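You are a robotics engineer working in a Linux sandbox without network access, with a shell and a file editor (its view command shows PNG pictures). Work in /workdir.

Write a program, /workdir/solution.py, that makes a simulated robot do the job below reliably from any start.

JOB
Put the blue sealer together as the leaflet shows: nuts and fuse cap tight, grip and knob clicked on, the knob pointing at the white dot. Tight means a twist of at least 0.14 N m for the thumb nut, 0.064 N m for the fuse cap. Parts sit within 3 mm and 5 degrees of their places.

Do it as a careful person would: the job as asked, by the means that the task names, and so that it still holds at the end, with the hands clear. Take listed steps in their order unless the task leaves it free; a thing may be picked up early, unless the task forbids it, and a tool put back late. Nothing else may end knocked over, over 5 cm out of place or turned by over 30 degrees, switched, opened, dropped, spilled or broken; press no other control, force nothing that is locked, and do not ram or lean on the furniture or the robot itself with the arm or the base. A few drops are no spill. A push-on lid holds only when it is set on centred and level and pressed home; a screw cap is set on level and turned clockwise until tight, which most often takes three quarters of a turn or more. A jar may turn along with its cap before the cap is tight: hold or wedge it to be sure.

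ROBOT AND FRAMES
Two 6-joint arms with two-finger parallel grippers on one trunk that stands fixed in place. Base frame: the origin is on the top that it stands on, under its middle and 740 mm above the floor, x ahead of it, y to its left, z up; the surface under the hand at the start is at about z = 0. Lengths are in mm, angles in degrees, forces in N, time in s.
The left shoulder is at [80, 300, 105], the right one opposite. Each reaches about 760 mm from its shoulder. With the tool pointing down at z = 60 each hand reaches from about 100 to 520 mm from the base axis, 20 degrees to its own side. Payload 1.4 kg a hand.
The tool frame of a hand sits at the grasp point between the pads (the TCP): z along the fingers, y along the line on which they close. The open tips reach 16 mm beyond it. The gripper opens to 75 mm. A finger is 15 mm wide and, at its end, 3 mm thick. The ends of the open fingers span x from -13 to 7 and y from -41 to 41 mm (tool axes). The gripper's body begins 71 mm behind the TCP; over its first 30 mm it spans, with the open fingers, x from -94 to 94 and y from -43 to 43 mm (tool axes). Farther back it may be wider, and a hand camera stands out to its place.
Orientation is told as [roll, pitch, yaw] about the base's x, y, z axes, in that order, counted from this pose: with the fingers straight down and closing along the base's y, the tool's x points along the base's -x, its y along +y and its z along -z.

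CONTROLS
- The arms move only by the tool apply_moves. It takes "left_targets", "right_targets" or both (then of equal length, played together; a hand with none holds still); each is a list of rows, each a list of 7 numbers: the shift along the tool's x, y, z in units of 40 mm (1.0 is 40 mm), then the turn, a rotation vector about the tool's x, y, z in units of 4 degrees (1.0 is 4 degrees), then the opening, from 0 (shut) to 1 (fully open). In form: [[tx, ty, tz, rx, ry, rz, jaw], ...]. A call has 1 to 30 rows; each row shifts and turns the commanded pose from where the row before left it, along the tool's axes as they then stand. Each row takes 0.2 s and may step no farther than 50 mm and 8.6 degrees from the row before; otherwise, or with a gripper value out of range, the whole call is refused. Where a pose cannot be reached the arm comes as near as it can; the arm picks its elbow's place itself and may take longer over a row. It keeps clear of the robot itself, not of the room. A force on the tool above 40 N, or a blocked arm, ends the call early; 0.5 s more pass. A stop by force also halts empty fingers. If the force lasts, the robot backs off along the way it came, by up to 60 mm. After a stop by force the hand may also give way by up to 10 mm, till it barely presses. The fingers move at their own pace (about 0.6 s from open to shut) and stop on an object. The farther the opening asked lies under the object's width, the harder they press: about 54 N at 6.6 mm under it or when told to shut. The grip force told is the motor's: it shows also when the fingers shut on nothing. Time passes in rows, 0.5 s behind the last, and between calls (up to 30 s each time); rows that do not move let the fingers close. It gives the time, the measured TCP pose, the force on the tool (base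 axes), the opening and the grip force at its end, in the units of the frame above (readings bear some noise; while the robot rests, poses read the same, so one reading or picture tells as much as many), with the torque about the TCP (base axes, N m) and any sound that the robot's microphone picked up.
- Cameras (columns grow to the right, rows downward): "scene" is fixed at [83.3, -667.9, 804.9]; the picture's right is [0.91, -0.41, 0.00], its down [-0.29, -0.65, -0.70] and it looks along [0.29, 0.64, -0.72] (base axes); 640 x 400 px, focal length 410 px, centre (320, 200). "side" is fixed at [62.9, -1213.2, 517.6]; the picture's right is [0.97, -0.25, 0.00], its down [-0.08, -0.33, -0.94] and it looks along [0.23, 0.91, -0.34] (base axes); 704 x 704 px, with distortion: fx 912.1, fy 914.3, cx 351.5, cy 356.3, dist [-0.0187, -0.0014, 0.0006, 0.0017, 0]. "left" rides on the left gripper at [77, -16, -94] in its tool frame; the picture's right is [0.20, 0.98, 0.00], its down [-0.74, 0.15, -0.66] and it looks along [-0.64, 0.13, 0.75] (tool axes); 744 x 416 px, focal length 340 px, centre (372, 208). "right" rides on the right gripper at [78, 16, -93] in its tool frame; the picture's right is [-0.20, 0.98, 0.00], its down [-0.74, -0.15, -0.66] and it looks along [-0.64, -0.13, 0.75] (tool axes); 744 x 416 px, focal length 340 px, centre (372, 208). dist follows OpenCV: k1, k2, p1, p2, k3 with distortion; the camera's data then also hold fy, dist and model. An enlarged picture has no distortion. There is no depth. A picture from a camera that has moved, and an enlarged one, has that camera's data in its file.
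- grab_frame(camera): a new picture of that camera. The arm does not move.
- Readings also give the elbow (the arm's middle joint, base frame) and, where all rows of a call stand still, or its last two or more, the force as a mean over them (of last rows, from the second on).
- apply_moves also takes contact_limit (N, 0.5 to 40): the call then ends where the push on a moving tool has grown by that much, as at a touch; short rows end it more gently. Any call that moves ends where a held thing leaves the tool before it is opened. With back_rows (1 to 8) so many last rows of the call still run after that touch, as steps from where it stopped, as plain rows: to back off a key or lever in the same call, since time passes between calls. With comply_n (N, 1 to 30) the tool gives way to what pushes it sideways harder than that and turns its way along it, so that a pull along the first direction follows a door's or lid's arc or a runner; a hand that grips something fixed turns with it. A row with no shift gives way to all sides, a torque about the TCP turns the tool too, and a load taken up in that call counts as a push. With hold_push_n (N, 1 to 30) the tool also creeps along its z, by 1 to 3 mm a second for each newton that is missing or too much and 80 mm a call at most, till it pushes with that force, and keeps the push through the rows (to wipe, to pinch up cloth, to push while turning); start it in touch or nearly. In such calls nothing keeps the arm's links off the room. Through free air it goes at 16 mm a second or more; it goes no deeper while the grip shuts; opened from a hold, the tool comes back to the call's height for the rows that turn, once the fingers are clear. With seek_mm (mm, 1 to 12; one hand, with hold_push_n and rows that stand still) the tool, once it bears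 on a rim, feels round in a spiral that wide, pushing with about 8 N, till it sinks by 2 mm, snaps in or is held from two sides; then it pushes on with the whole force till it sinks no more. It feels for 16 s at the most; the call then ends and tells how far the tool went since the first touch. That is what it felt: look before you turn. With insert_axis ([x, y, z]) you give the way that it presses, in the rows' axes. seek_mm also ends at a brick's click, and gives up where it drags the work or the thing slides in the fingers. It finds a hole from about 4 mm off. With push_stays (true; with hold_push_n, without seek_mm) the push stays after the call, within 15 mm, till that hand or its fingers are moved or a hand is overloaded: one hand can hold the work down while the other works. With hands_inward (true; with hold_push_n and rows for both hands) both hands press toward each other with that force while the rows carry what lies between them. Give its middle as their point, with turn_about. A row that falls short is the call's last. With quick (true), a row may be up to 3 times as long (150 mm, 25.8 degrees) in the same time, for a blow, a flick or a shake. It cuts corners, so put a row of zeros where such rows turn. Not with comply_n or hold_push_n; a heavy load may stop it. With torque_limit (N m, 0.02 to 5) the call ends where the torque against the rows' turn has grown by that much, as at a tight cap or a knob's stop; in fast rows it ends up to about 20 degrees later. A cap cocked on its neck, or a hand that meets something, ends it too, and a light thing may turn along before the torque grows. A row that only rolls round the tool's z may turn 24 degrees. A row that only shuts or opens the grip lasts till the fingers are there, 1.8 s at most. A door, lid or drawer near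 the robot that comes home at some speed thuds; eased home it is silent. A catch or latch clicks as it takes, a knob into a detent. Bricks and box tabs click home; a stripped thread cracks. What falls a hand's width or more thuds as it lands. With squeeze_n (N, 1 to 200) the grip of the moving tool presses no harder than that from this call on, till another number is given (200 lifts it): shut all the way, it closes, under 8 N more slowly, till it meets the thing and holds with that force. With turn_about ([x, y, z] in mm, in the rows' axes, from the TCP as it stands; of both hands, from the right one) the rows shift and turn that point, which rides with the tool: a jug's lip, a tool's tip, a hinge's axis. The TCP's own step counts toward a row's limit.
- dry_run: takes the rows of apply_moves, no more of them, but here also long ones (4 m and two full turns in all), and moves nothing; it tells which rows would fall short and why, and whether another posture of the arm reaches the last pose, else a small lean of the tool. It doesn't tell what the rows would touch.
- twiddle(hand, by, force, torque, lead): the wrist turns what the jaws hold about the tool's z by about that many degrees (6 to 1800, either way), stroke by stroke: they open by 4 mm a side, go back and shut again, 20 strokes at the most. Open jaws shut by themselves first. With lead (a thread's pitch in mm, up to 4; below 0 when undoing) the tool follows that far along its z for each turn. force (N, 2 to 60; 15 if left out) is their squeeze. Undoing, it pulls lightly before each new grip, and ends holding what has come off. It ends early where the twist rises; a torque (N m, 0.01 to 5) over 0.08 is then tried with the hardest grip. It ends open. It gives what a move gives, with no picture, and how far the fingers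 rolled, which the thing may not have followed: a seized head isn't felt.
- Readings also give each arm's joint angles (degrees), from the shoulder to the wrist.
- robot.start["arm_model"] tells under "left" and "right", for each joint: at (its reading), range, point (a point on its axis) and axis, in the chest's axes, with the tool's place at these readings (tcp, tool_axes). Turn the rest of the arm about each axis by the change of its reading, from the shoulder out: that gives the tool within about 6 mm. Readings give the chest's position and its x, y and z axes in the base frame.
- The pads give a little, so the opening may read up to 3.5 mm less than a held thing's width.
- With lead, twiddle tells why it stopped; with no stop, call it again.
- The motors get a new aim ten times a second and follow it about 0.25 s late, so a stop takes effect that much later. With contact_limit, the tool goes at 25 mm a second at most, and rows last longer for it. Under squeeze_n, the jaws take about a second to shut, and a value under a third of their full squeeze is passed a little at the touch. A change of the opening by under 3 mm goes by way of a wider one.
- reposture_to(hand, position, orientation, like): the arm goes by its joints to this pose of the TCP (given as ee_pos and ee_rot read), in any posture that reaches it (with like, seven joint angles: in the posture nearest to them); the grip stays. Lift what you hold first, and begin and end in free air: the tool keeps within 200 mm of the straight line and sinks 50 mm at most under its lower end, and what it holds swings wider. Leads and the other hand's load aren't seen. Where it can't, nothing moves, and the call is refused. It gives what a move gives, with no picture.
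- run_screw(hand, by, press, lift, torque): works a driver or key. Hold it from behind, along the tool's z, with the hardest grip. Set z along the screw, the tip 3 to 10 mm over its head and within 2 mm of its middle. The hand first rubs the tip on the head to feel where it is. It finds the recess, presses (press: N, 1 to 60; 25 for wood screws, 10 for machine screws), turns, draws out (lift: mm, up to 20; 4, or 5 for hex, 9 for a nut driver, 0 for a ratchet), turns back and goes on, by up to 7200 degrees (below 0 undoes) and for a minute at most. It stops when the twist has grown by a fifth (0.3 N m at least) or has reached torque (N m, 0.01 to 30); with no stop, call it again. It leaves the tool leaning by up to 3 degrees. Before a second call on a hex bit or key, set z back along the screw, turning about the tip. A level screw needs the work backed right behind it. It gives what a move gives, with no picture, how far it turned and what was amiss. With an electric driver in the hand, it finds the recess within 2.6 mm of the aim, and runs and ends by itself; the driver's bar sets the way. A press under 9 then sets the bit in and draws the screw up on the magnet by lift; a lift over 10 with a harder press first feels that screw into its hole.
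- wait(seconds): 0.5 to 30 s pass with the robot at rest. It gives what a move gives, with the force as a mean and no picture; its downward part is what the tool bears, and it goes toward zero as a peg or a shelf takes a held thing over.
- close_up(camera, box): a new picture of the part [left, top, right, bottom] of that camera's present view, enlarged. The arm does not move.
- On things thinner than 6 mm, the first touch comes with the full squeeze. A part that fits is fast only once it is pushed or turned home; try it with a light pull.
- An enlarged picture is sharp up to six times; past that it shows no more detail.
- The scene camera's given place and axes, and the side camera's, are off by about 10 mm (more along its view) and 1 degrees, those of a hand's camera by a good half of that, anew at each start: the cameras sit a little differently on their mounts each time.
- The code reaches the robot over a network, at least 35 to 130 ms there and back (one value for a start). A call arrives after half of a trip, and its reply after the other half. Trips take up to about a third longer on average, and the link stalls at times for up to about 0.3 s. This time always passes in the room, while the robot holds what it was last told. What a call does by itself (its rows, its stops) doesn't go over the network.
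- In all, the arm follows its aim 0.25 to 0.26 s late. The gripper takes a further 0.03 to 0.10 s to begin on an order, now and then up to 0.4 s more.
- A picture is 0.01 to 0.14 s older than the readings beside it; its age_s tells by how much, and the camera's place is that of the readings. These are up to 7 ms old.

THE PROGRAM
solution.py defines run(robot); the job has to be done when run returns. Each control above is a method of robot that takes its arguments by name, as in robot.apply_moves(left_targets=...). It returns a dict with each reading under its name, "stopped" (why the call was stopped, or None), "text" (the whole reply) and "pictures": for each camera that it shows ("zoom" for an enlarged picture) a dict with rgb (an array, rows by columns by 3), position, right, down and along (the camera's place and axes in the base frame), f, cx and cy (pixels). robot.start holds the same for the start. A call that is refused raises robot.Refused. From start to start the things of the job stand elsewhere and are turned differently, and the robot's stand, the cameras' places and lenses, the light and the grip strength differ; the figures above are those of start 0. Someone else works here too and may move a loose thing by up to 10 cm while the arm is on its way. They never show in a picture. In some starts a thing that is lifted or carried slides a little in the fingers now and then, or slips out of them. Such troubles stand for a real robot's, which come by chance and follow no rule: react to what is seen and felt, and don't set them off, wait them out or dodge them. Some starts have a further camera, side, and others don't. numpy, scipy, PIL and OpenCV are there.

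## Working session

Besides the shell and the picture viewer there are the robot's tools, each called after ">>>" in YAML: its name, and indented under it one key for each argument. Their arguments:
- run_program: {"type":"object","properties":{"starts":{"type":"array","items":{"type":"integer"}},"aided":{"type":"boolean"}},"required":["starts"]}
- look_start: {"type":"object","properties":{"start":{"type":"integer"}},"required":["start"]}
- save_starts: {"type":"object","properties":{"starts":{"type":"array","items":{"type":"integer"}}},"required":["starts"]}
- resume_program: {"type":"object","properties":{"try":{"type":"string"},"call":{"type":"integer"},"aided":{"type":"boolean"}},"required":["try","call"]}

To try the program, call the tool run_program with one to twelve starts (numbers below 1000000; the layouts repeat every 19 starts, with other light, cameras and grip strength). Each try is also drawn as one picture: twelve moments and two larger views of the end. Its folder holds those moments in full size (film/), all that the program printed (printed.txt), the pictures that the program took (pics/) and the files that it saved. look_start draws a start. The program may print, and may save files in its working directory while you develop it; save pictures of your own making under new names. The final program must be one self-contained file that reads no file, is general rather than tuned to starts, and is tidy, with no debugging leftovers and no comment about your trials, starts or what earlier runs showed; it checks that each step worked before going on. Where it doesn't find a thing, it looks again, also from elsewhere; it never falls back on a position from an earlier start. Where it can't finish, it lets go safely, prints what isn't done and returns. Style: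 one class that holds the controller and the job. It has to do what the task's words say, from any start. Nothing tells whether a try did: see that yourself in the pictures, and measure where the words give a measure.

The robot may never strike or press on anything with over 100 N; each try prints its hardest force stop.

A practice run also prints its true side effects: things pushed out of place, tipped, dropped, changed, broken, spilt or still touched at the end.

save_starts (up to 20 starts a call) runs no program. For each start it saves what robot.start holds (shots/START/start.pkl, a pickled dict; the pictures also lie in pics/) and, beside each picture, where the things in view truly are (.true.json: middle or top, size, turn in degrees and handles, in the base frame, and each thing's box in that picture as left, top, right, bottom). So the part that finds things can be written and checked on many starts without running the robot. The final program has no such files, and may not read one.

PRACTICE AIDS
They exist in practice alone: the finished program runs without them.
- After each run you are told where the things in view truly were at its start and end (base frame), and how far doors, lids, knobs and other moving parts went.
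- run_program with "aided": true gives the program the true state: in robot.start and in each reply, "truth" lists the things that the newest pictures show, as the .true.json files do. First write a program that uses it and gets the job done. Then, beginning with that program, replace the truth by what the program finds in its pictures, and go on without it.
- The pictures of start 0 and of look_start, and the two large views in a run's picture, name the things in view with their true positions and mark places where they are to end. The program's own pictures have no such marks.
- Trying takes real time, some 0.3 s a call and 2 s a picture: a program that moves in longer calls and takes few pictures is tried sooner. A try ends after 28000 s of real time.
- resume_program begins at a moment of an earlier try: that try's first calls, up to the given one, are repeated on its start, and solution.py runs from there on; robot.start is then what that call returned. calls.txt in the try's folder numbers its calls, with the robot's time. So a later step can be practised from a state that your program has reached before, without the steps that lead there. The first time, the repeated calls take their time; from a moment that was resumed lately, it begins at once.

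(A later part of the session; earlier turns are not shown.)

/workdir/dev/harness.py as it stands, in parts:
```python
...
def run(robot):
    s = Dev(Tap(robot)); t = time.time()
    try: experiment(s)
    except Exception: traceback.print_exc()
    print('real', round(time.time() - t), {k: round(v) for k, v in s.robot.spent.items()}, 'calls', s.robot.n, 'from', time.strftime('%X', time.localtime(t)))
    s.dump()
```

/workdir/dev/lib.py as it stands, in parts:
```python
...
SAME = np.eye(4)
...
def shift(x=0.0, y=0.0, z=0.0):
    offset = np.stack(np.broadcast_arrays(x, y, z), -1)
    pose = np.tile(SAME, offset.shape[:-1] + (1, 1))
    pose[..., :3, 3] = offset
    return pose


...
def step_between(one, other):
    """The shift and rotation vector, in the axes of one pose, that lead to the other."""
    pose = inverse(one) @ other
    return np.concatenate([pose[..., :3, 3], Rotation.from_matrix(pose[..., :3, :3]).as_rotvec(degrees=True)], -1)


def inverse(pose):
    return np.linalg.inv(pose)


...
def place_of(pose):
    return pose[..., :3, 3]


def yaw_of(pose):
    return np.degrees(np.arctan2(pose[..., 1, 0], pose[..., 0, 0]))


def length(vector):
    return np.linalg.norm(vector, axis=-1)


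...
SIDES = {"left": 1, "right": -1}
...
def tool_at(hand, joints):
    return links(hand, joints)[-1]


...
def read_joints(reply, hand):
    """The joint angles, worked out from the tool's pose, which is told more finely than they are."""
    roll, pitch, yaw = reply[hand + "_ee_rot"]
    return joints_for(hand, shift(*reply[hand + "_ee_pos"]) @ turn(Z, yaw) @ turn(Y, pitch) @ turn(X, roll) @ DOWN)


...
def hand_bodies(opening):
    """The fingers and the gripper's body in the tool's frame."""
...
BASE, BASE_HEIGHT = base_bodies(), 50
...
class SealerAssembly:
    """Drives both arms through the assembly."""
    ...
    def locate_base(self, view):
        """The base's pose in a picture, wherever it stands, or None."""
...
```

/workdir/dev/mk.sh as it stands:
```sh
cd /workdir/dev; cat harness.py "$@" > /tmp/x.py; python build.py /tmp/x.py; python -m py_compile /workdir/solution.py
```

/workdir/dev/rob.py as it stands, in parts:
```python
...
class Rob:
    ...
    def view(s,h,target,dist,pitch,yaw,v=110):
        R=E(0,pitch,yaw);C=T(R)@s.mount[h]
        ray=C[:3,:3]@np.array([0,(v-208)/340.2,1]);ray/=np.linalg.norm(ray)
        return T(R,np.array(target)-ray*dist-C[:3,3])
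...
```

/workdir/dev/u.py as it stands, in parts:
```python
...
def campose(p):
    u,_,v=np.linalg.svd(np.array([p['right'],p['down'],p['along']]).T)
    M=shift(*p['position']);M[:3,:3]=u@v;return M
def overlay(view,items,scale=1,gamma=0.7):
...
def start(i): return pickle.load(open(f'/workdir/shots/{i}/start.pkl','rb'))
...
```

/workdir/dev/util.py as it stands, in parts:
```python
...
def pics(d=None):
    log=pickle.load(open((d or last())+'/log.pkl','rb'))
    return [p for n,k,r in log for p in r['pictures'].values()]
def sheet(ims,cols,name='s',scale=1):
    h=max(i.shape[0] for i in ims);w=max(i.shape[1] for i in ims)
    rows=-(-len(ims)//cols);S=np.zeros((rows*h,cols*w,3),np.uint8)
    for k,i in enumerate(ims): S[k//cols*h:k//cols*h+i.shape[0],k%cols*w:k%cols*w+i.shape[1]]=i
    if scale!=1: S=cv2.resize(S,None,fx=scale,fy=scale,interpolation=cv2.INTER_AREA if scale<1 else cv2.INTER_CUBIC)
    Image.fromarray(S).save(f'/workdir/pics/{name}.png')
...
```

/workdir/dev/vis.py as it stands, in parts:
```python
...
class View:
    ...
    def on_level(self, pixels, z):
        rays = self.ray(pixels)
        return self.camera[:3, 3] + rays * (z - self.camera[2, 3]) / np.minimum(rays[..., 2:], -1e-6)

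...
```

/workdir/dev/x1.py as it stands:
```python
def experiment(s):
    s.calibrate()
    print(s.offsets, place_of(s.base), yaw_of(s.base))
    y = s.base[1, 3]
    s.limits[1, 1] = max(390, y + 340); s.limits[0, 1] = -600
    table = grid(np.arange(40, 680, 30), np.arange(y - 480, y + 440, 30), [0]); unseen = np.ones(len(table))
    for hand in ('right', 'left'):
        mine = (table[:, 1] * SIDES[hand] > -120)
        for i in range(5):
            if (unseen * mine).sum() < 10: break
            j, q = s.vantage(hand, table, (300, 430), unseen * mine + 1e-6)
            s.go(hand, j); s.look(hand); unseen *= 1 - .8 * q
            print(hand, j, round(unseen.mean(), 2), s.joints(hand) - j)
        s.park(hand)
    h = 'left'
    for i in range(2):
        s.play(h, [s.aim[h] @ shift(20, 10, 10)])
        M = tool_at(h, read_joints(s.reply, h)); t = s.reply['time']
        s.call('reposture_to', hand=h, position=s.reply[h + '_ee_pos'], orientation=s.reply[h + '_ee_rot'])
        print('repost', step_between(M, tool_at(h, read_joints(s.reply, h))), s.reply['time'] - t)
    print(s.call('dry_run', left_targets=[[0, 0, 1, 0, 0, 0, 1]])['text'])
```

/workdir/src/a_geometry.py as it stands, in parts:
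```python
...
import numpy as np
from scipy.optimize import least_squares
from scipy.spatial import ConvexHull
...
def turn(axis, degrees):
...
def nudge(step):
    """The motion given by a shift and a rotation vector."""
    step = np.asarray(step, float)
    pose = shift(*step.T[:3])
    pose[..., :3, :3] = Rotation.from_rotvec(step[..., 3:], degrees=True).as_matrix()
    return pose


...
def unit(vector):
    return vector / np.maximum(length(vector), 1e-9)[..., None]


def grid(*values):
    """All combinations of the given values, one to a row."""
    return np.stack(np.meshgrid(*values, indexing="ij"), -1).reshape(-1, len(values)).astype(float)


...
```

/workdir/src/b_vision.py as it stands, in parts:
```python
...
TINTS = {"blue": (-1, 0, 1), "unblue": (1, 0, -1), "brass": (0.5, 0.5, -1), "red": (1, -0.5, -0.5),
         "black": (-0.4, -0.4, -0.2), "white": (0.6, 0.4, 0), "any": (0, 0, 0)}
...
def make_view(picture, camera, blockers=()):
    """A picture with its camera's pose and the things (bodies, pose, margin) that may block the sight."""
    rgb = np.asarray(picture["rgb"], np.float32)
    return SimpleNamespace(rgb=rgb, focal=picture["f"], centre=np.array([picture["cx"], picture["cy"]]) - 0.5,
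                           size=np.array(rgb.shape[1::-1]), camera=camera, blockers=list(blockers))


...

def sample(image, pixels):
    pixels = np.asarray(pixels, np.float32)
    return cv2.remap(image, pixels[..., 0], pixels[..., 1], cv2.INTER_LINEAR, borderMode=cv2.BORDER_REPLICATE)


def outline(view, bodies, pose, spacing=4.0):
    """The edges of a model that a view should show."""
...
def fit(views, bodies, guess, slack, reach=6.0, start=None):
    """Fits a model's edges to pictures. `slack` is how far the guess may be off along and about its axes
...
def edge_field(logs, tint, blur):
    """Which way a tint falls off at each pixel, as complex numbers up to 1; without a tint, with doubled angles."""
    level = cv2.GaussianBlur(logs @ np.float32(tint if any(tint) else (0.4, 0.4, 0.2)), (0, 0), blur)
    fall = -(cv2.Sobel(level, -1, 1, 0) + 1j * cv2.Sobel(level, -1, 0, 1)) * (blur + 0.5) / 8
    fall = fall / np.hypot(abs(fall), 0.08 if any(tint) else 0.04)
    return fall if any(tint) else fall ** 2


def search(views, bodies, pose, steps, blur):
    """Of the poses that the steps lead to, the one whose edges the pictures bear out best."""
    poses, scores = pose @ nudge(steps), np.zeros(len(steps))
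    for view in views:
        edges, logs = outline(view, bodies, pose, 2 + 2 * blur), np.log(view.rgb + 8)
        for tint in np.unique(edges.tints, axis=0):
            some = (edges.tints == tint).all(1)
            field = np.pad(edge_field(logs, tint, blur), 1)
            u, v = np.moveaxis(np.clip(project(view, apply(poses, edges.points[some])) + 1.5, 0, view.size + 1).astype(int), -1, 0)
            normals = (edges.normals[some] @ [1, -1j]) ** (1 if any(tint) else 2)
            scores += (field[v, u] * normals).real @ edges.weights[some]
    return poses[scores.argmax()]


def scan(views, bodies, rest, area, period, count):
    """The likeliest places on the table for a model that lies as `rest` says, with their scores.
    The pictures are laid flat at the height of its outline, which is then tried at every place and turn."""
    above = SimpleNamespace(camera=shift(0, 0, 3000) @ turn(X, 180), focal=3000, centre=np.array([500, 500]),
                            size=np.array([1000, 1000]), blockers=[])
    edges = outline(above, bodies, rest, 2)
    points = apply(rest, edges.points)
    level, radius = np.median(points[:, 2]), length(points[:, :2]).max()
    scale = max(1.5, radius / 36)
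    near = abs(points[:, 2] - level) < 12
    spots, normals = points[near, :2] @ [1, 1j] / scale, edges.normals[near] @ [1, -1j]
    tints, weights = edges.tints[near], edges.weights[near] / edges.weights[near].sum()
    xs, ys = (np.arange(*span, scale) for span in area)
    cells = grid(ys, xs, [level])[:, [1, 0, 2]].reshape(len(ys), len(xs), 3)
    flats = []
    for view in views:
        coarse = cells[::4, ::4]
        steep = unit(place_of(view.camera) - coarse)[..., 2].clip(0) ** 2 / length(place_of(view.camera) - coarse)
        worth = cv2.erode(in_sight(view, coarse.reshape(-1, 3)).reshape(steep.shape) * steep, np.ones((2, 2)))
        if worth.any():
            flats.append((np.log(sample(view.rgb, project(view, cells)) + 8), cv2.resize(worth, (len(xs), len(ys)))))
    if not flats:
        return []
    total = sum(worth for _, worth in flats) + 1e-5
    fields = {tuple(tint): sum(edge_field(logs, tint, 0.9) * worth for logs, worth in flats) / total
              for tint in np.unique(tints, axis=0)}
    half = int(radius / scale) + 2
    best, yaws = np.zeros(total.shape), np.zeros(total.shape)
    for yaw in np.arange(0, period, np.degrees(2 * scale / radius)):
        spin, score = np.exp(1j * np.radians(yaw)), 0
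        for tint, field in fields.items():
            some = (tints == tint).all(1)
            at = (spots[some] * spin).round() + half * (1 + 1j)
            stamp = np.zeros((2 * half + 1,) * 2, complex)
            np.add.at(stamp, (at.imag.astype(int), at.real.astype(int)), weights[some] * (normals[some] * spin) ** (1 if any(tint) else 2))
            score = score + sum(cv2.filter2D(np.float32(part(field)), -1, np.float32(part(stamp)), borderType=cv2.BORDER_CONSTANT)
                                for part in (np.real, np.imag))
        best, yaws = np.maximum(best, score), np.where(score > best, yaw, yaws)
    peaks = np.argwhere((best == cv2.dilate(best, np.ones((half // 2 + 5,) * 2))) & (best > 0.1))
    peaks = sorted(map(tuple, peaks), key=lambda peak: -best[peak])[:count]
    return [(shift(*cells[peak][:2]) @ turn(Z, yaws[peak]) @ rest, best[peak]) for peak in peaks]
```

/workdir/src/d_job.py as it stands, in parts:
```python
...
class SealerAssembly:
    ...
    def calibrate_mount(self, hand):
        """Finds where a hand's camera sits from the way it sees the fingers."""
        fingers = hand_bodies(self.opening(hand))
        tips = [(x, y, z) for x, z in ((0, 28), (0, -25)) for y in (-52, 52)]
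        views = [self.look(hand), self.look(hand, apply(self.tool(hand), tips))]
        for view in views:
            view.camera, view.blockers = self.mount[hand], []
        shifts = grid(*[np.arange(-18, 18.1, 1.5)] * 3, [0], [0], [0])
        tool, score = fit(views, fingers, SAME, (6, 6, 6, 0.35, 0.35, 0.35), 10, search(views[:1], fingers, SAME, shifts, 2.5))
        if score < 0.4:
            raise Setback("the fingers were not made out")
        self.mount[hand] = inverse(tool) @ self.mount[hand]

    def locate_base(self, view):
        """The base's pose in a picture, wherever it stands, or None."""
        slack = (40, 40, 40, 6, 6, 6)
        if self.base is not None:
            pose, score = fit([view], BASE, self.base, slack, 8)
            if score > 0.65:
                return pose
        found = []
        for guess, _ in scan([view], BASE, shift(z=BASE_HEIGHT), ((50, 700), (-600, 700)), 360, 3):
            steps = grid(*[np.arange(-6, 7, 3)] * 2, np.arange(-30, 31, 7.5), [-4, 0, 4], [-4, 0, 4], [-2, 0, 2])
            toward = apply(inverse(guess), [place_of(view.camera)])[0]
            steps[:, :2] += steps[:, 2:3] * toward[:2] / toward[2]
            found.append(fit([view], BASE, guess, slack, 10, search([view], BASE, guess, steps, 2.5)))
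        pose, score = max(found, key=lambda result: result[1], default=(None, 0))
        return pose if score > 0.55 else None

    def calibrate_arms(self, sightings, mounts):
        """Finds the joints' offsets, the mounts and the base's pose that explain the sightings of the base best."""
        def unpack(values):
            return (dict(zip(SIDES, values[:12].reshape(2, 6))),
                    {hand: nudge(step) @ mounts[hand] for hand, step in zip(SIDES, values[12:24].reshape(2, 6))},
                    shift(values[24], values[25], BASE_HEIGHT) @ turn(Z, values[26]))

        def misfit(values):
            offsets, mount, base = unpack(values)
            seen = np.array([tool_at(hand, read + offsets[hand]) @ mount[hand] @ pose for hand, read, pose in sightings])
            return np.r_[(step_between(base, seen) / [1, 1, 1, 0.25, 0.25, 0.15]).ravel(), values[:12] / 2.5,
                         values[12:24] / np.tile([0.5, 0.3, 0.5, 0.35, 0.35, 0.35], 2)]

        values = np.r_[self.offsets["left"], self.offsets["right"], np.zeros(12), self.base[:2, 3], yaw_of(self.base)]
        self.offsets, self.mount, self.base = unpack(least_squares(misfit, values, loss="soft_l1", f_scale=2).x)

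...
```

View /workdir/pics/s.png

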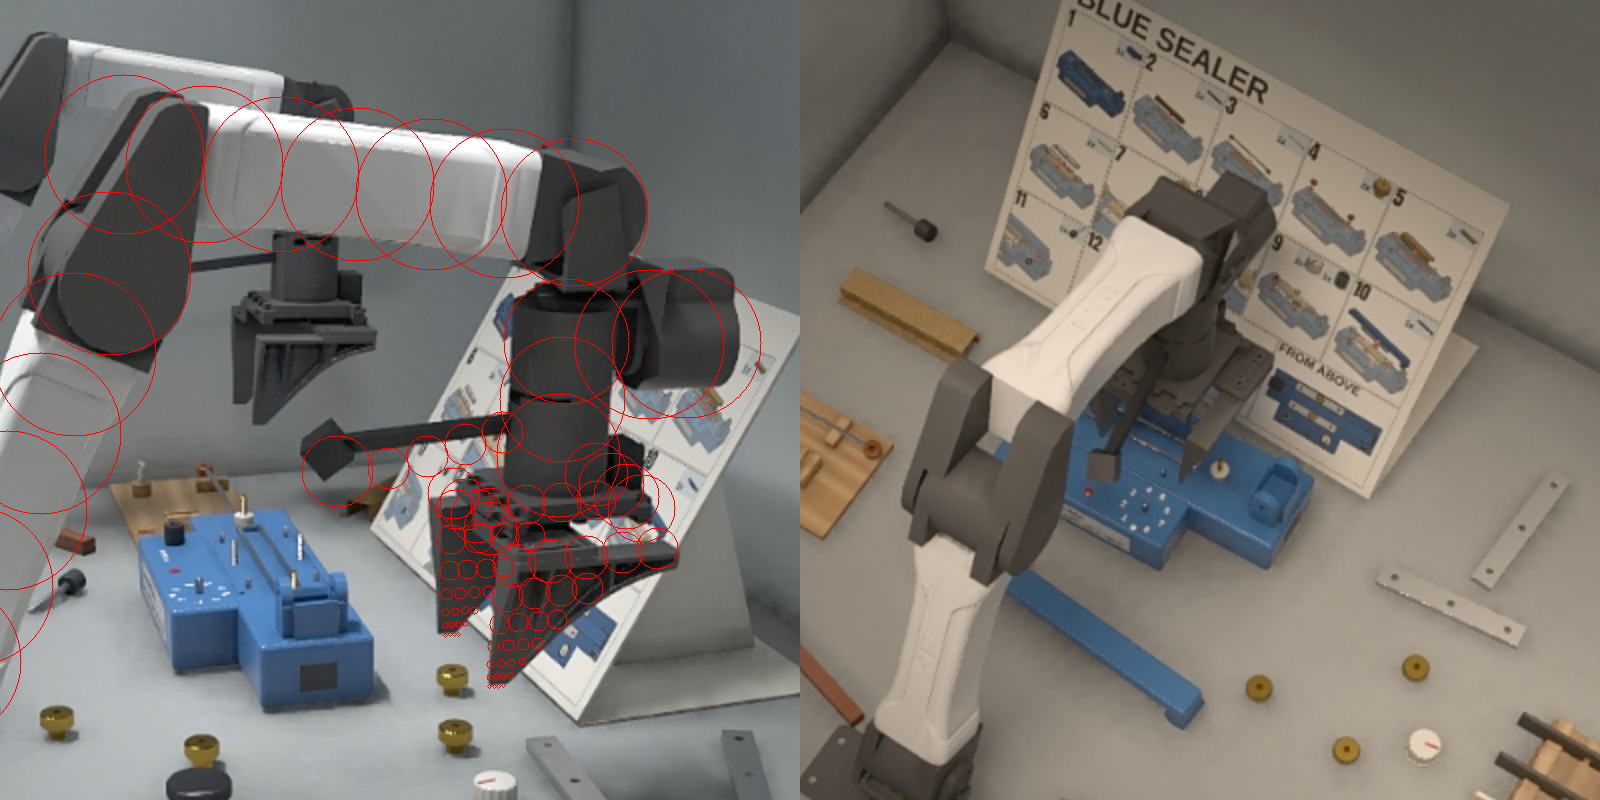

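```bash
cd /workdir/src && python - <<'EOF'
s=open('b_vision.py').read()
old=s[s.index("            field = np.pad(edge_field"):s.index("    return poses[scores.argmax()]")]
new='''            field = np.pad(edge_field(logs, tint, blur), 1)
            points = np.c_[edges.points[some], np.ones(some.sum())].astype(np.float32)
            x, y, z = (np.float32(frames[:, row]) @ points.T for row in range(3))
            u, v = ((p / z * view.focal + float(middle + 1.5)).clip(0, int(size) + 1).astype(np.int32)
                    for p, middle, size in zip((x, y), view.centre, view.size))
            normals = (edges.normals[some] @ [1, -1j]) ** (1 if any(tint) else 2) * edges.weights[some]
            scores += (field.take(v * field.shape[1] + u) @ np.complex64(normals)).real
'''
s=s.replace(old,new).replace("        for tint in np.unique(edges.tints, axis=0):\n            some = (edges","        frames = inverse(view.camera) @ poses\n        for tint in np.unique(edges.tints, axis=0):\n            some = (edges")
open('b_vision.py','w').write(s)
EOF
cd ../dev; sh mk.sh x1.py; cat > t2.py <<'EOF'
from u import *
import cProfile,pstats
class R: start=start(5)
s=SealerAssembly(R)
P=[p for p in pics(rundir(6)[0])[22:27:2]+pics(rundir(5)[0])+pics(rundir(7)[0])[18:] if p['f']<400]
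ims=[]
def go():
  for p in P[:16]:
    h='left' if p['position'][1]>0 else 'right'
    h=min(SIDES,key=lambda h:length(place_of(tool_at(h,read_joints(p['r'],h)))-p['position']))
    v=make_view(p,campose(p));v.blockers=[(hand_bodies(75),v.camera@inverse(s.mount[h]),5)]
    t=time.time();c=scan([v], BASE, shift(z=BASE_HEIGHT), ((50, 700), (-600, 700)), 360, 3);print([(place_of(a)[:2],round(yaw_of(a)),round(b,2)) for a,b in c],time.time()-t)
    t=time.time();B=s.locate_base(v);print('  ',None if B is None else step_between(SAME,B),time.time()-t)
    ims.append(overlay(v,[(BASE,c[0][0] if B is None else B)]))
cProfile.run('go()','/tmp/p');pstats.Stats('/tmp/p').sort_stats('tottime').print_stats(8)
sheet(ims,4,'s',.55)
EOF
python t2.py
```

```text
[(array([382.61, 257.3 ]), -93, np.float64(0.33)), (array([293.6 , 112.07]), -166, np.float64(0.25)), (array([176.49, 219.82]), -93, np.float64(0.25))] 12.662456274032593
   None 13.228046894073486
[(array([345.13, 271.35]), -86, np.float64(0.39)), (array([452.88,  88.65]), 143, np.float64(0.36)), (array([373.24, 196.4 ]), -16, np.float64(0.31))] 11.91140079498291
   None 12.41075587272644
[(array([429.46, 196.4 ]), -54, np.float64(0.29)), (array([420.09, 257.3 ]), -89, np.float64(0.29)), (array([443.51, 140.18]), 137, np.float64(0.27))] 11.108263731002808
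   [427.54 254.22  40.24  -2.13   0.22 -89.54] 12.256894588470459
[(array([424.77, 243.24]), -89, np.float64(0.37)), (array([476.31, 383.78]), -96, np.float64(0.24)), (array([462.25, 458.74]), -112, np.float64(0.22))] 9.878959894180298
   [427.68 243.63  46.53  -1.51  -0.7  -89.43] 10.076576471328735
[(array([429.46, 243.24]), -89, np.float64(0.41)), (array([420.09, 336.94]), -89, np.float64(0.28)), (array([504.41,  65.22]), 137, np.float64(0.25))] 9.392926931381226
   [430.71 242.27  43.17  -1.41  -0.67 -90.03] 10.048631429672241
[(array([420.09, 243.24]), -89, np.float64(0.35)), (array([424.77, 172.97]), 89, np.float64(0.3)), (array([527.84, 285.4 ]), -86, np.float64(0.27))] 10.336973190307617
   [425.43 249.7   45.46  -1.81  -0.72 -89.35] 10.523069143295288
[(array([429.46, 247.93]), -89, np.float64(0.42)), (array([448.2 ,  60.54]), 99, np.float64(0.34)), (array([579.37, 140.18]), -96, np.float64(0.24))] 10.368552684783936
   [428.44 252.42  44.67  -1.98  -0.72 -89.36] 12.091282367706299
[(array([434.14, 243.24]), -89, np.float64(0.36)), (array([537.21, 280.72]), -89, np.float64(0.26)), (array([466.94, 468.11]), -83, np.float64(0.2))] 11.61227822303772
   [432.49 242.58  46.95  -1.47  -0.59 -89.12] 13.410274982452393
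[(array([434.14, 238.56]), -89, np.float64(0.37)), (array([448.2 , 430.63]), -96, np.float64(0.24)), (array([307.66, 280.72]), 16, np.float64(0.2))] 11.945373296737671
   [436.19 242.75  44.06  -1.32  -0.13 -89.47] 12.845609426498413
[(array([462.25,  88.65]), -16, np.float64(0.28)), (array([504.41,   9.01]), 57, np.float64(0.27)), (array([626.22, 187.03]), -128, np.float64(0.27))] 11.700721502304077
   None 11.235820293426514
[(array([391.98, 238.56]), 76, np.float64(0.38)), (array([485.68,  27.75]), 166, np.float64(0.26)), (array([298.29,  83.96]), -19, np.float64(0.21))] 10.8040189743042
   None 11.468361377716064
[(array([401.35, 196.4 ]), 76, np.float64(0.33)), (array([616.85,  83.96]), -99, np.float64(0.28)), (array([551.26,  88.65]), -93, np.float64(0.26))] 11.80569863319397
   None 11.839818239212036
[(array([438.83, 172.97]), -93, np.float64(0.4)), (array([541.89,  88.65]), -96, np.float64(0.33)), (array([429.46, 341.62]), -109, np.float64(0.26))] 11.157814502716064
   [427.84 167.9   65.57   3.49   1.22 -95.19] 12.126151084899902
[(array([382.61, 205.77]), 73, np.float64(0.37)), (array([555.95,  93.33]), 54, np.float64(0.27)), (array([621.53, 187.03]), -131, np.float64(0.25))] 10.148918628692627
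   None 11.591455221176147
[(array([434.14, 172.97]), -93, np.float64(0.43)), (array([541.89,  93.33]), -96, np.float64(0.27)), (array([448.2 , 397.84]), -115, np.float64(0.23))] 12.145246982574463
   [424.11 171.38  66.47   3.94   1.46 -94.89] 11.229945182800293
[(array([391.98, 201.08]), 80, np.float64(0.41)), (array([518.47, 121.44]), 80, np.float64(0.25)), (array([593.42,  93.33]), -147, np.float64(0.25))] 11.176894664764404
   None 10.391518354415894
Mon Dec 21 18:46:54 2026    /tmp/p

         2447191 function calls (2447041 primitive calls) in 365.340 seconds

   Ordered by: internal time
   List reduced from 311 to 8 due to restriction <8>

   ncalls  tottime  percall  cumtime  percall filename:lineno(function)
    36480  344.344    0.009  344.344    0.009 {filter2D}
    54720    5.059    0.000  349.504    0.006 /workdir/dev/lib.py:383(<genexpr>)
       32    3.189    0.100  356.757   11.149 /workdir/dev/lib.py:348(scan)
      422    2.196    0.005    2.883    0.007 /workdir/dev/lib.py:322(edge_field)
    18640    1.622    0.000  351.496    0.019 {built-in method builtins.sum}
   124348    1.051    0.000    1.051    0.000 {method 'reduce' of 'numpy.ufunc' objects}
     6624    0.598    0.000    2.101    0.000 /workdir/dev/lib.py:199(edges_of)
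     9504    0.558    0.000    1.014    0.000 /workdir/dev/lib.py:217(hidden_by)
```

View /workdir/pics/s.png

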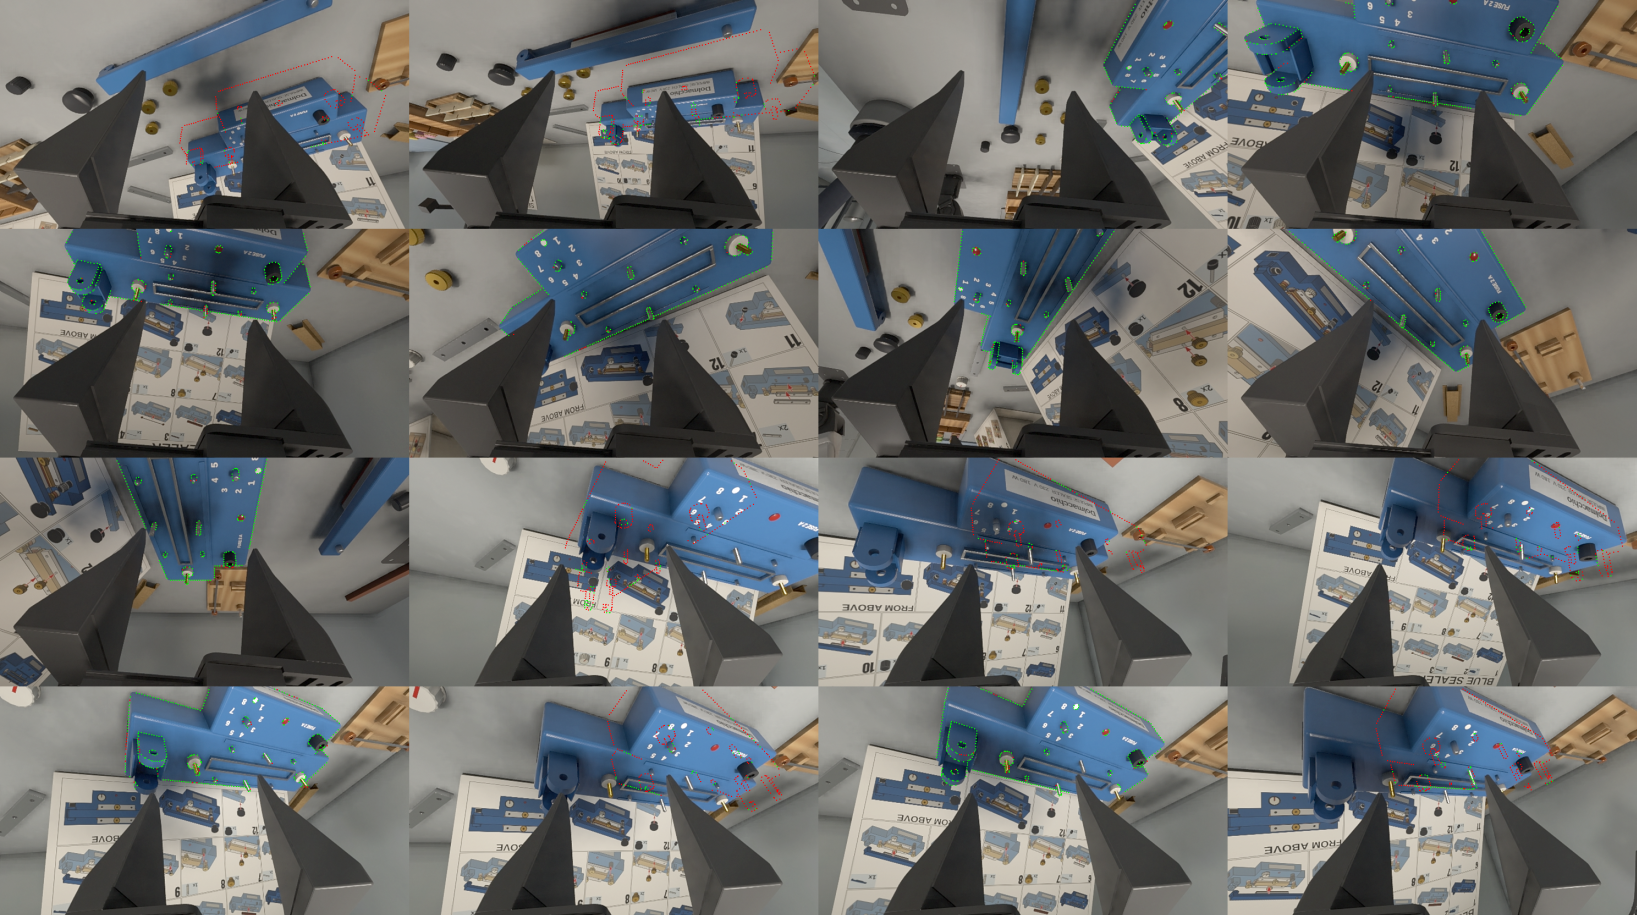

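```bash
cd /workdir/src && python - <<'EOF'
s=open('b_vision.py').read()
i=s.index('def search(');j=s.index('def scan(')
s=s[:i]+'''def search(views, bodies, pose, steps, blur):
    """Of the poses that the steps lead to, the one whose edges the pictures bear out best, and how well."""
    poses, scores = pose @ nudge(steps), np.zeros(len(steps))
    for view in views:
        edges, frames = outline(view, bodies, pose, 2 + 2 * blur), np.float32(inverse(view.camera) @ poses)
        for tint in map(tuple, np.unique(edges.tints, axis=0)):
            if (tint, blur) not in view.fields:
                view.fields[tint, blur] = np.pad(edge_field(np.log(view.rgb + 8), tint, blur), 1)
            field, some = view.fields[tint, blur], (edges.tints == tint).all(1)
            x, y, z = (frames[:, row] @ np.float32(np.c_[edges.points[some], np.ones(some.sum())]).T for row in range(3))
            u, v = ((p / z * view.focal + float(middle + 1.5)).clip(0, int(size) + 1).astype(np.int32)
                    for p, middle, size in zip((x, y), view.centre, view.size))
            normals = (edges.normals[some] @ [1, -1j]) ** (1 if any(tint) else 2) * edges.weights[some]
            scores += (field.take(v * field.shape[1] + u) @ np.complex64(normals)).real
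    return poses[scores.argmax()], scores.max()


def steps_round(pose, view, across, depth=(0,), tilt=(0,), yaw=(0,), along=None):
    """Trial steps from a pose: along and across the thing, up and down the line of sight, and turns."""
    steps = grid(across if along is None else along, across, depth, tilt, tilt, yaw)
    steps[:, :3] = steps[:, :3] * [1, 1, 0] + steps[:, 2:3] * unit(place_of(inverse(pose) @ view.camera))
    return steps


def spaced(limit, step):
    return np.arange(-(limit // step), limit // step + 1) * float(step)


'''+s[j:]
s=s.replace("camera=camera, blockers=list(blockers))","camera=camera, blockers=list(blockers), fields={})")
s=s.replace("def sample(","""def on_level(view, pixel, z):
    ray = view.camera[:3, :3] @ np.r_[(pixel - view.centre) / view.focal, 1]
    return place_of(view.camera) + ray * (z - view.camera[2, 3]) / min(ray[2], -0.05)


def sample(""")
i=s.index('    fields = {tuple(tint)');j=s.index('        best, yaws = np.maximum')
s=s[:i]+'''    half = int(radius / scale) + 2
    shape = [fft.next_fast_len(side + half) for side in total.shape]
    spectra = {tuple(tint): fft.fft2(np.complex64(sum(edge_field(logs, tint, 0.9) * worth for logs, worth in flats) / total), shape)
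               for tint in np.unique(tints, axis=0)}
    best, yaws = np.zeros(total.shape), np.zeros(total.shape)
    for yaw in np.arange(0, period, np.degrees(2 * scale / radius)):
        spin, product = np.exp(1j * np.radians(yaw)), 0
        for tint, spectrum in spectra.items():
            some = (tints == tint).all(1)
            at, stamp = (spots[some] * spin).round(), np.zeros(shape, np.complex64)
            np.add.at(stamp, (at.imag.astype(int), at.real.astype(int)), weights[some] * (normals[some] * spin) ** (1 if any(tint) else 2))
            product = product + spectrum * fft.fft2(stamp).conj()
        score = fft.ifft2(product).real[:len(ys), :len(xs)]
'''+s[j:]
s=s.replace("scale = max(1.5, radius / 36)","scale = max(1.5, radius / 32)")
open('b_vision.py','w').write(s)
s=open('a_geometry.py').read()
s=s.replace("from scipy.optimize","from scipy import fft\nfrom scipy.optimize")
open('a_geometry.py','w').write(s)
s=open('d_job.py').read()
s=s.replace("search(views[:1], fingers, SAME, shifts, 2.5))","search(views[:1], fingers, SAME, shifts, 2.5)[0])")
i=s.index("        found = []\n        for guess, _ in scan");j=s.index("        pose, score = max(found")
s=s[:i]+'''        logs = np.log(cv2.blur(view.rgb, (7, 7)) + 8)
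        blue = np.uint8(logs @ TINTS["blue"] - np.median(logs @ TINTS["blue"]) > 0.5)
        thickness = cv2.distanceTransform(cv2.morphologyEx(blue, cv2.MORPH_CLOSE, np.ones((9, 9))), cv2.DIST_L2, 3)
        middle = on_level(view, np.array(np.unravel_index(thickness.argmax(), thickness.shape)[::-1]), 35)
        guesses = shift(*middle[:2], BASE_HEIGHT) @ turn(Z, np.arange(0, 360, 7.5)) @ shift(-15, 30)
        coarse = [search([view], BASE[:2], guess, steps_round(guess, view, spaced(64, 8), spaced(30, 30), along=spaced(104, 8)), 5)
                  for guess in guesses]
        found = []
        for guess, _ in sorted(coarse, key=lambda result: -result[1])[:5]:
            for bodies, size, blur in ((BASE[:2], 4, 3.5), (BASE, 2, 2)):
                steps = steps_round(guess, view, spaced(2 * size, size), spaced(6 * size, 3 * size), spaced(size, size), spaced(size, size / 2))
                guess = search([view], bodies, guess, steps, blur)[0]
            found.append(fit([view], BASE, guess, slack, 8))
'''+s[j:]
open('d_job.py','w').write(s)
EOF
cd ../dev; sh mk.sh x1.py; sed -i '/c=scan/d; s/ims.append(overlay.*/ims.append(overlay(v,[] if B is None else [(BASE,B)]))/' t2.py; python t2.py
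```

```text
   None 0.8034541606903076
   None 0.8152062892913818
   [427.52 254.22  40.26  -2.12   0.23 -89.52] 0.6338508129119873
   None 0.7393457889556885
   [430.71 242.27  43.17  -1.42  -0.65 -90.03] 0.7306146621704102
   [425.43 249.7   45.44  -1.8   -0.72 -89.35] 0.6325287818908691
   [428.45 252.42  44.67  -1.98  -0.72 -89.36] 0.7271325588226318
   [432.49 242.58  46.97  -1.45  -0.6  -89.13] 0.7787446975708008
   [436.18 242.74  44.07  -1.28  -0.21 -89.49] 0.6947643756866455
   None 0.7626409530639648
   None 0.7613430023193359
   None 0.6831371784210205
   [427.82 167.85  65.61   3.48   1.2  -95.2 ] 0.7645003795623779
   [424.45 169.48  68.25   4.01   1.4  -94.89] 0.8560373783111572
   [424.11 171.37  66.48   3.95   1.46 -94.88] 0.8189220428466797
   None 0.9552371501922607
Mon Dec 21 18:48:06 2026    /tmp/p

         3377659 function calls (3377605 primitive calls) in 12.433 seconds

   Ordered by: internal time
   List reduced from 297 to 8 due to restriction <8>

   ncalls  tottime  percall  cumtime  percall filename:lineno(function)
     1312    1.044    0.001    1.044    0.001 {method 'take' of 'numpy.ndarray' objects}
      128    0.933    0.007    1.234    0.010 /workdir/dev/lib.py:328(edge_field)
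    18489    0.831    0.000    1.514    0.000 /workdir/dev/lib.py:218(hidden_by)
     9263    0.793    0.000    2.757    0.000 /workdir/dev/lib.py:200(edges_of)
   174150    0.786    0.000    0.786    0.000 {method 'reduce' of 'numpy.ufunc' objects}
      928    0.775    0.001    7.361    0.008 /workdir/dev/lib.py:336(search)
     3888    0.540    0.000    0.769    0.000 /workdir/dev/lib.py:346(<genexpr>)
```

```bash
cd /workdir/dev; cat > t3.py <<'EOF'
from u import *
import lib
class R: start=start(5)
s=SealerAssembly(R)
P=[p for p in pics(rundir(6)[0])[22:27:2]+pics(rundir(5)[0])+pics(rundir(7)[0])[18:] if p['f']<400]
ims=[];f0=lib.fit;L=[]
def f1(views,b,g,*a): r=f0(views,b,g,*a);L.append((g,r));return r
lib.fit=f1
for p in [P[i] for i in (0,1,3,9,10,15)]:
    h=min(SIDES,key=lambda h:length(place_of(tool_at(h,read_joints(p['r'],h)))-p['position']))
    v=make_view(p,campose(p));v.blockers=[(hand_bodies(75),v.camera@inverse(s.mount[h]),5)];L.clear()
    B=s.locate_base(v)
    for g,(x,sc) in L: print(step_between(SAME,g),step_between(SAME,x),round(sc,2))
    print()
    ims.append(overlay(v,[(BASE,max(L,key=lambda t:t[1][1])[1][0])]))
sheet(ims,2,'s',1)
EOF
python t3.py
```

```text
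[187.75 201.83  24.73   3.07   6.25 -87.83] [185.63 201.17  33.17   1.35   8.92 -87.08] 0.37
[135.85 196.9   45.     6.24   3.2   91.04] [135.2  197.06  45.49   4.93   4.35  89.85] 0.29
[279.24 310.74  67.54   2.04   3.93   3.07] [275.69 306.67  72.16   4.22   7.29   5.26] 0.31
[ 364.6   297.23   25.03   -4.39    7.82 -159.21] [ 362.91  292.89   29.67   -4.44   11.42 -160.96] 0.14
[195.22 195.64  12.88  -2.07   7.74 -87.31] [199.34 192.54   3.05  -2.97  10.75 -87.47] 0.36

[200.84 204.46  14.18   3.07  -0.05 -87.91] [200.21 204.6   16.21   1.9    1.27 -88.06] 0.41
[134.09 134.09  28.79  -3.11   0.05  85.98] [136.89 133.61  29.84  -1.63   1.62  87.12] 0.35
[211.32 184.9    6.45  -6.52  -2.82 -96.25] [207.39 186.82  11.87  -4.89  -0.01 -94.06] 0.4
[262.39 158.71  55.88  -0.76  -2.79 163.48] [260.08 162.04  58.65   0.8   -3.31 163.63] 0.24
[135.79 129.2   25.5    3.67  -6.19  91.53] [139.61 126.27  28.09   1.17  -0.46  90.32] 0.31

[371.77 157.19  61.84  -1.54   4.66  87.88] [373.8  158.4   63.28  -0.44   6.4   88.4 ] 0.35
[405.05  78.76  13.56   3.33  -3.03  95.46] [405.51  79.96  16.88   3.19  -4.61  96.54] 0.31
[422.54 234.89  55.84  -4.63   4.74 -87.91] [425.26 239.41  51.75  -3.2    0.41 -89.82] 0.52
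[373.55 212.09  67.4   -8.9    1.66  71.37] [375.48 210.04  66.    -7.6    0.39  71.66] 0.21
[465.68 -20.06  37.67  -2.39  -6.88 101.95] [464.86 -20.01  39.51  -4.68  -7.5  101.99] 0.26

[419.52 174.13  28.56   6.24  -3.5  -97.53] [421.79 174.47  28.94   5.61  -4.03 -98.58] 0.29
[399.35 135.87  50.     1.45  -1.65  84.49] [400.7  134.21  48.61   1.42  -2.65  84.61] 0.41
[516.78  15.86  43.91  -2.47   0.89 142.48] [527.51  19.48  36.67  -3.98   3.97 141.11] 0.23
[531.4   91.66  19.17   5.99   0.36   8.49] [529.62  92.21  20.23   7.46  -0.28   9.76] 0.26
[494.08  82.11  29.55   5.95  -0.78  -8.99] [494.9   84.23  27.54  11.21  -3.15  -6.89] 0.3

[355.22  98.19  68.76   3.06  -0.3   80.98] [357.    97.87  67.41   2.79   0.96  82.14] 0.42
[447.29 120.4   18.6   -2.61   6.33  88.55] [443.15 119.    21.83  -2.53   4.55  85.79] 0.32
[ 464.45  160.16   41.82   -0.73   -3.37 -106.54] [ 457.47  160.8    46.97   -2.46   -2.91 -110.08] 0.38
[401.38 132.9   39.01  -7.65  -0.12  70.48] [399.83 133.25  43.13  -4.56   0.28  70.78] 0.33
[ 464.17  152.86   41.89   -0.48   -3.19 -107.05] [ 457.59  153.68   48.27   -2.61    2.39 -108.18] 0.34

[491.89 -38.9   55.08   3.11   1.09 122.4 ] [491.54 -37.88  56.53   2.94   0.05 123.54] 0.28
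[420.4  126.04  66.24   2.64  -6.35  85.55] [424.04 127.63  60.77   4.45  -5.23  86.02] 0.41
[386.21 128.14  16.97  -8.66   2.27  64.89] [381.01 123.79  18.53 -10.27   2.05  64.47] 0.24
[394.48 171.1   57.93   1.74   1.42 -93.49] [394.24 171.48  59.81   2.45   1.45 -93.35] 0.35
[427.45 133.14  58.19  -5.15  -3.95  77.93] [424.55 129.94  56.84  -4.66  -7.1   82.81] 0.39
```

View /workdir/pics/s.png

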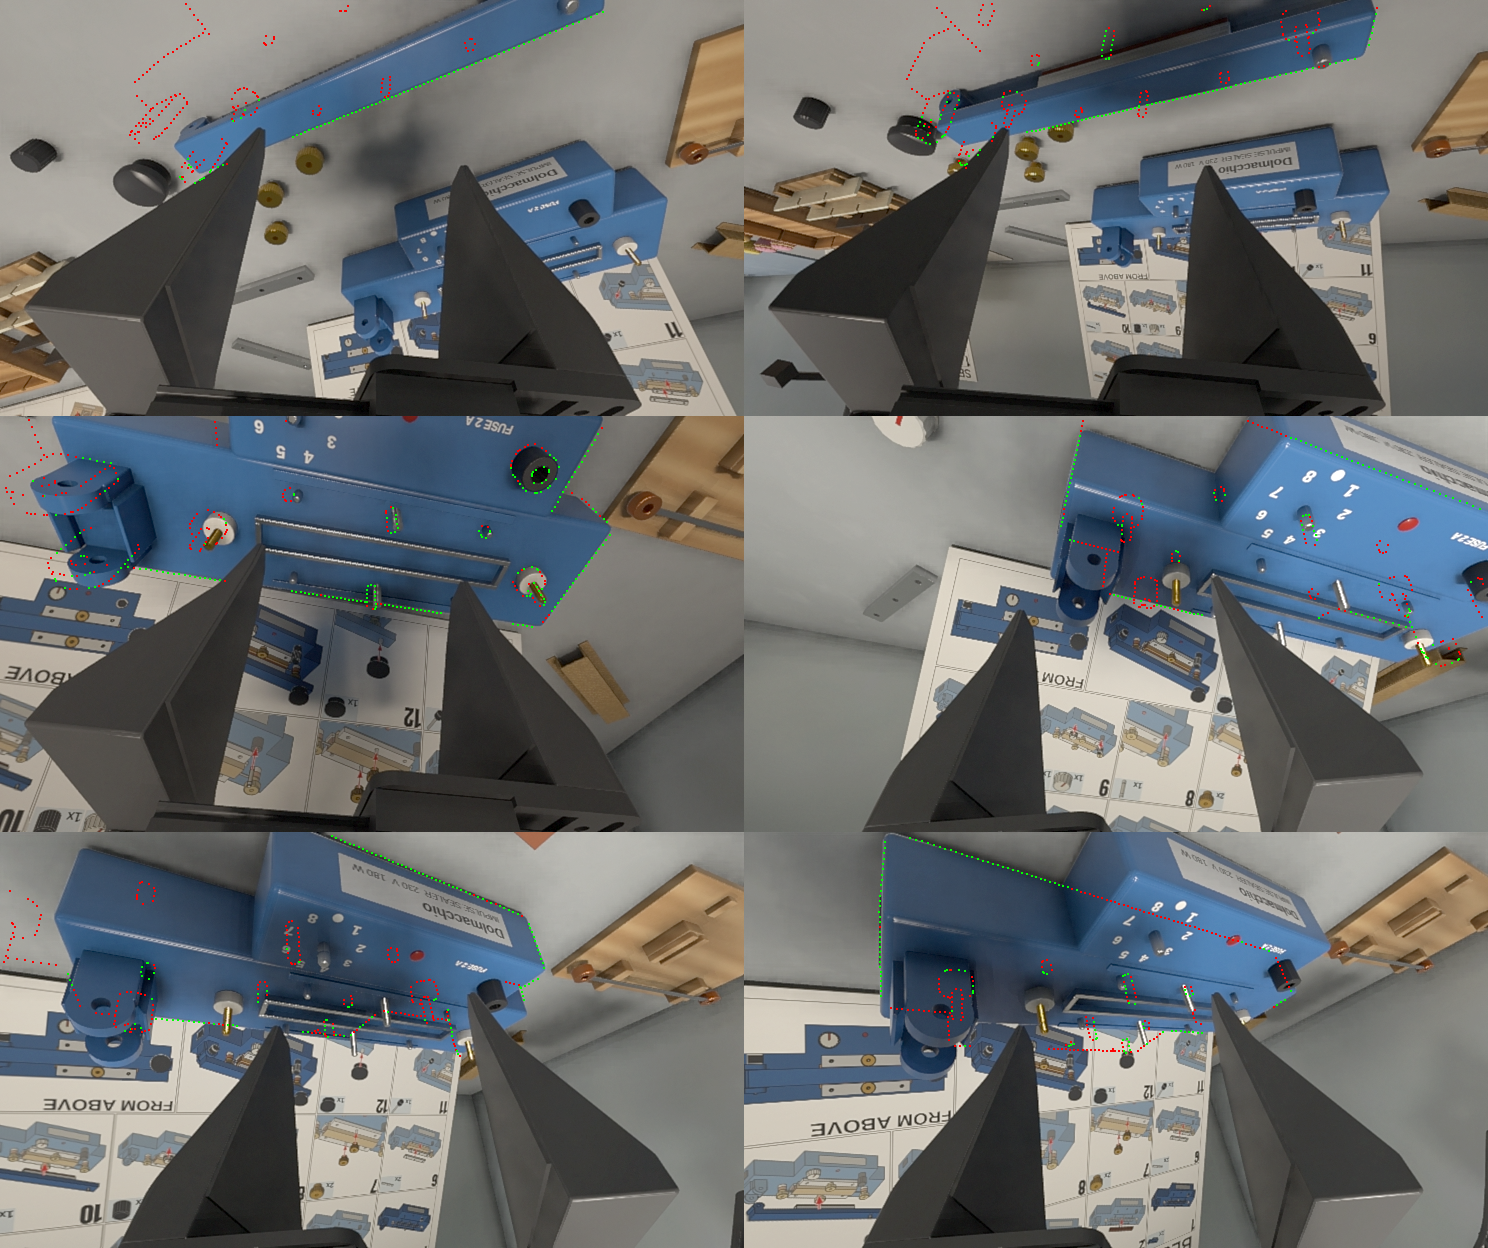

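```bash
cd /workdir/src && python - <<'EOF'
s=open('d_job.py').read()
i=s.index("        logs = np.log(cv2.blur(view.rgb");j=s.index("    def calibrate_arms")
s=s[:i]+'''        blueness = np.log(cv2.blur(view.rgb, (7, 7)) + 8) @ TINTS["blue"]
        blue = cv2.morphologyEx(np.uint8(blueness - np.median(blueness) > 0.5), cv2.MORPH_CLOSE, np.ones((11, 11)))
        thickness = cv2.distanceTransform(blue, cv2.DIST_L2, 3)
        middle = on_level(view, np.array(np.unravel_index(thickness.argmax(), thickness.shape)[::-1]), 35)
        pixel = view.focal / length(middle - place_of(view.camera))
        guesses = shift(*middle[:2], BASE_HEIGHT) @ turn(Z, np.arange(0, 360, 7.5)) @ shift(-15, 30)
        coarse = [search([view], BASE[:2], guess, steps_round(guess, view, spaced(64, 8), spaced(30, 30), along=spaced(104, 8)), 5 * pixel)
                  for guess in guesses]
        found = []
        for guess, _ in sorted(coarse, key=lambda result: -result[1])[:6]:
            for bodies, size in ((BASE[:2], 4), (BASE, 3), (BASE, 1.5)):
                steps = steps_round(guess, view, spaced(2 * size, size), spaced(6 * size, 3 * size), spaced(size, size), spaced(size, size / 2))
                guess = search([view], bodies, guess, steps, 0.8 * size * pixel)[0]
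            found.append(fit([view], BASE, guess, slack, 10))
        pose, score = max(found, key=lambda result: result[1])
        return pose if score > 0.62 else None

'''+s[j:]
open('d_job.py','w').write(s)
EOF
cd ../dev; sh mk.sh x1.py; python t2.py | head -16
```

```text
   None 2.2768502235412598
   None 1.569364309310913
   [427.55 254.21  40.21  -2.14   0.21 -89.54] 1.0919122695922852
   [427.69 243.63  46.53  -1.51  -0.7  -89.43] 1.3761513233184814
   [430.7  242.27  43.18  -1.41  -0.67 -90.03] 1.2499821186065674
   [425.43 249.7   45.46  -1.8   -0.72 -89.35] 0.9154939651489258
   [428.44 252.41  44.66  -1.98  -0.73 -89.36] 0.9772162437438965
   [432.48 242.58  46.96  -1.45  -0.61 -89.13] 1.273400068283081
   [436.19 242.76  44.04  -1.32  -0.13 -89.47] 1.1785688400268555
   None 1.7145304679870605
   None 1.3821146488189697
   [424.97 168.8   74.59   5.3    2.19 -94.94] 1.3048007488250732
   [427.8  167.85  65.64   3.49   1.17 -95.21] 1.3427526950836182
   [424.44 169.46  68.26   4.     1.39 -94.91] 2.0242919921875
   [424.11 171.37  66.48   3.94   1.46 -94.89] 1.4838523864746094
   [420.88 168.08  70.43   3.67   2.46 -94.88] 1.5721771717071533
```

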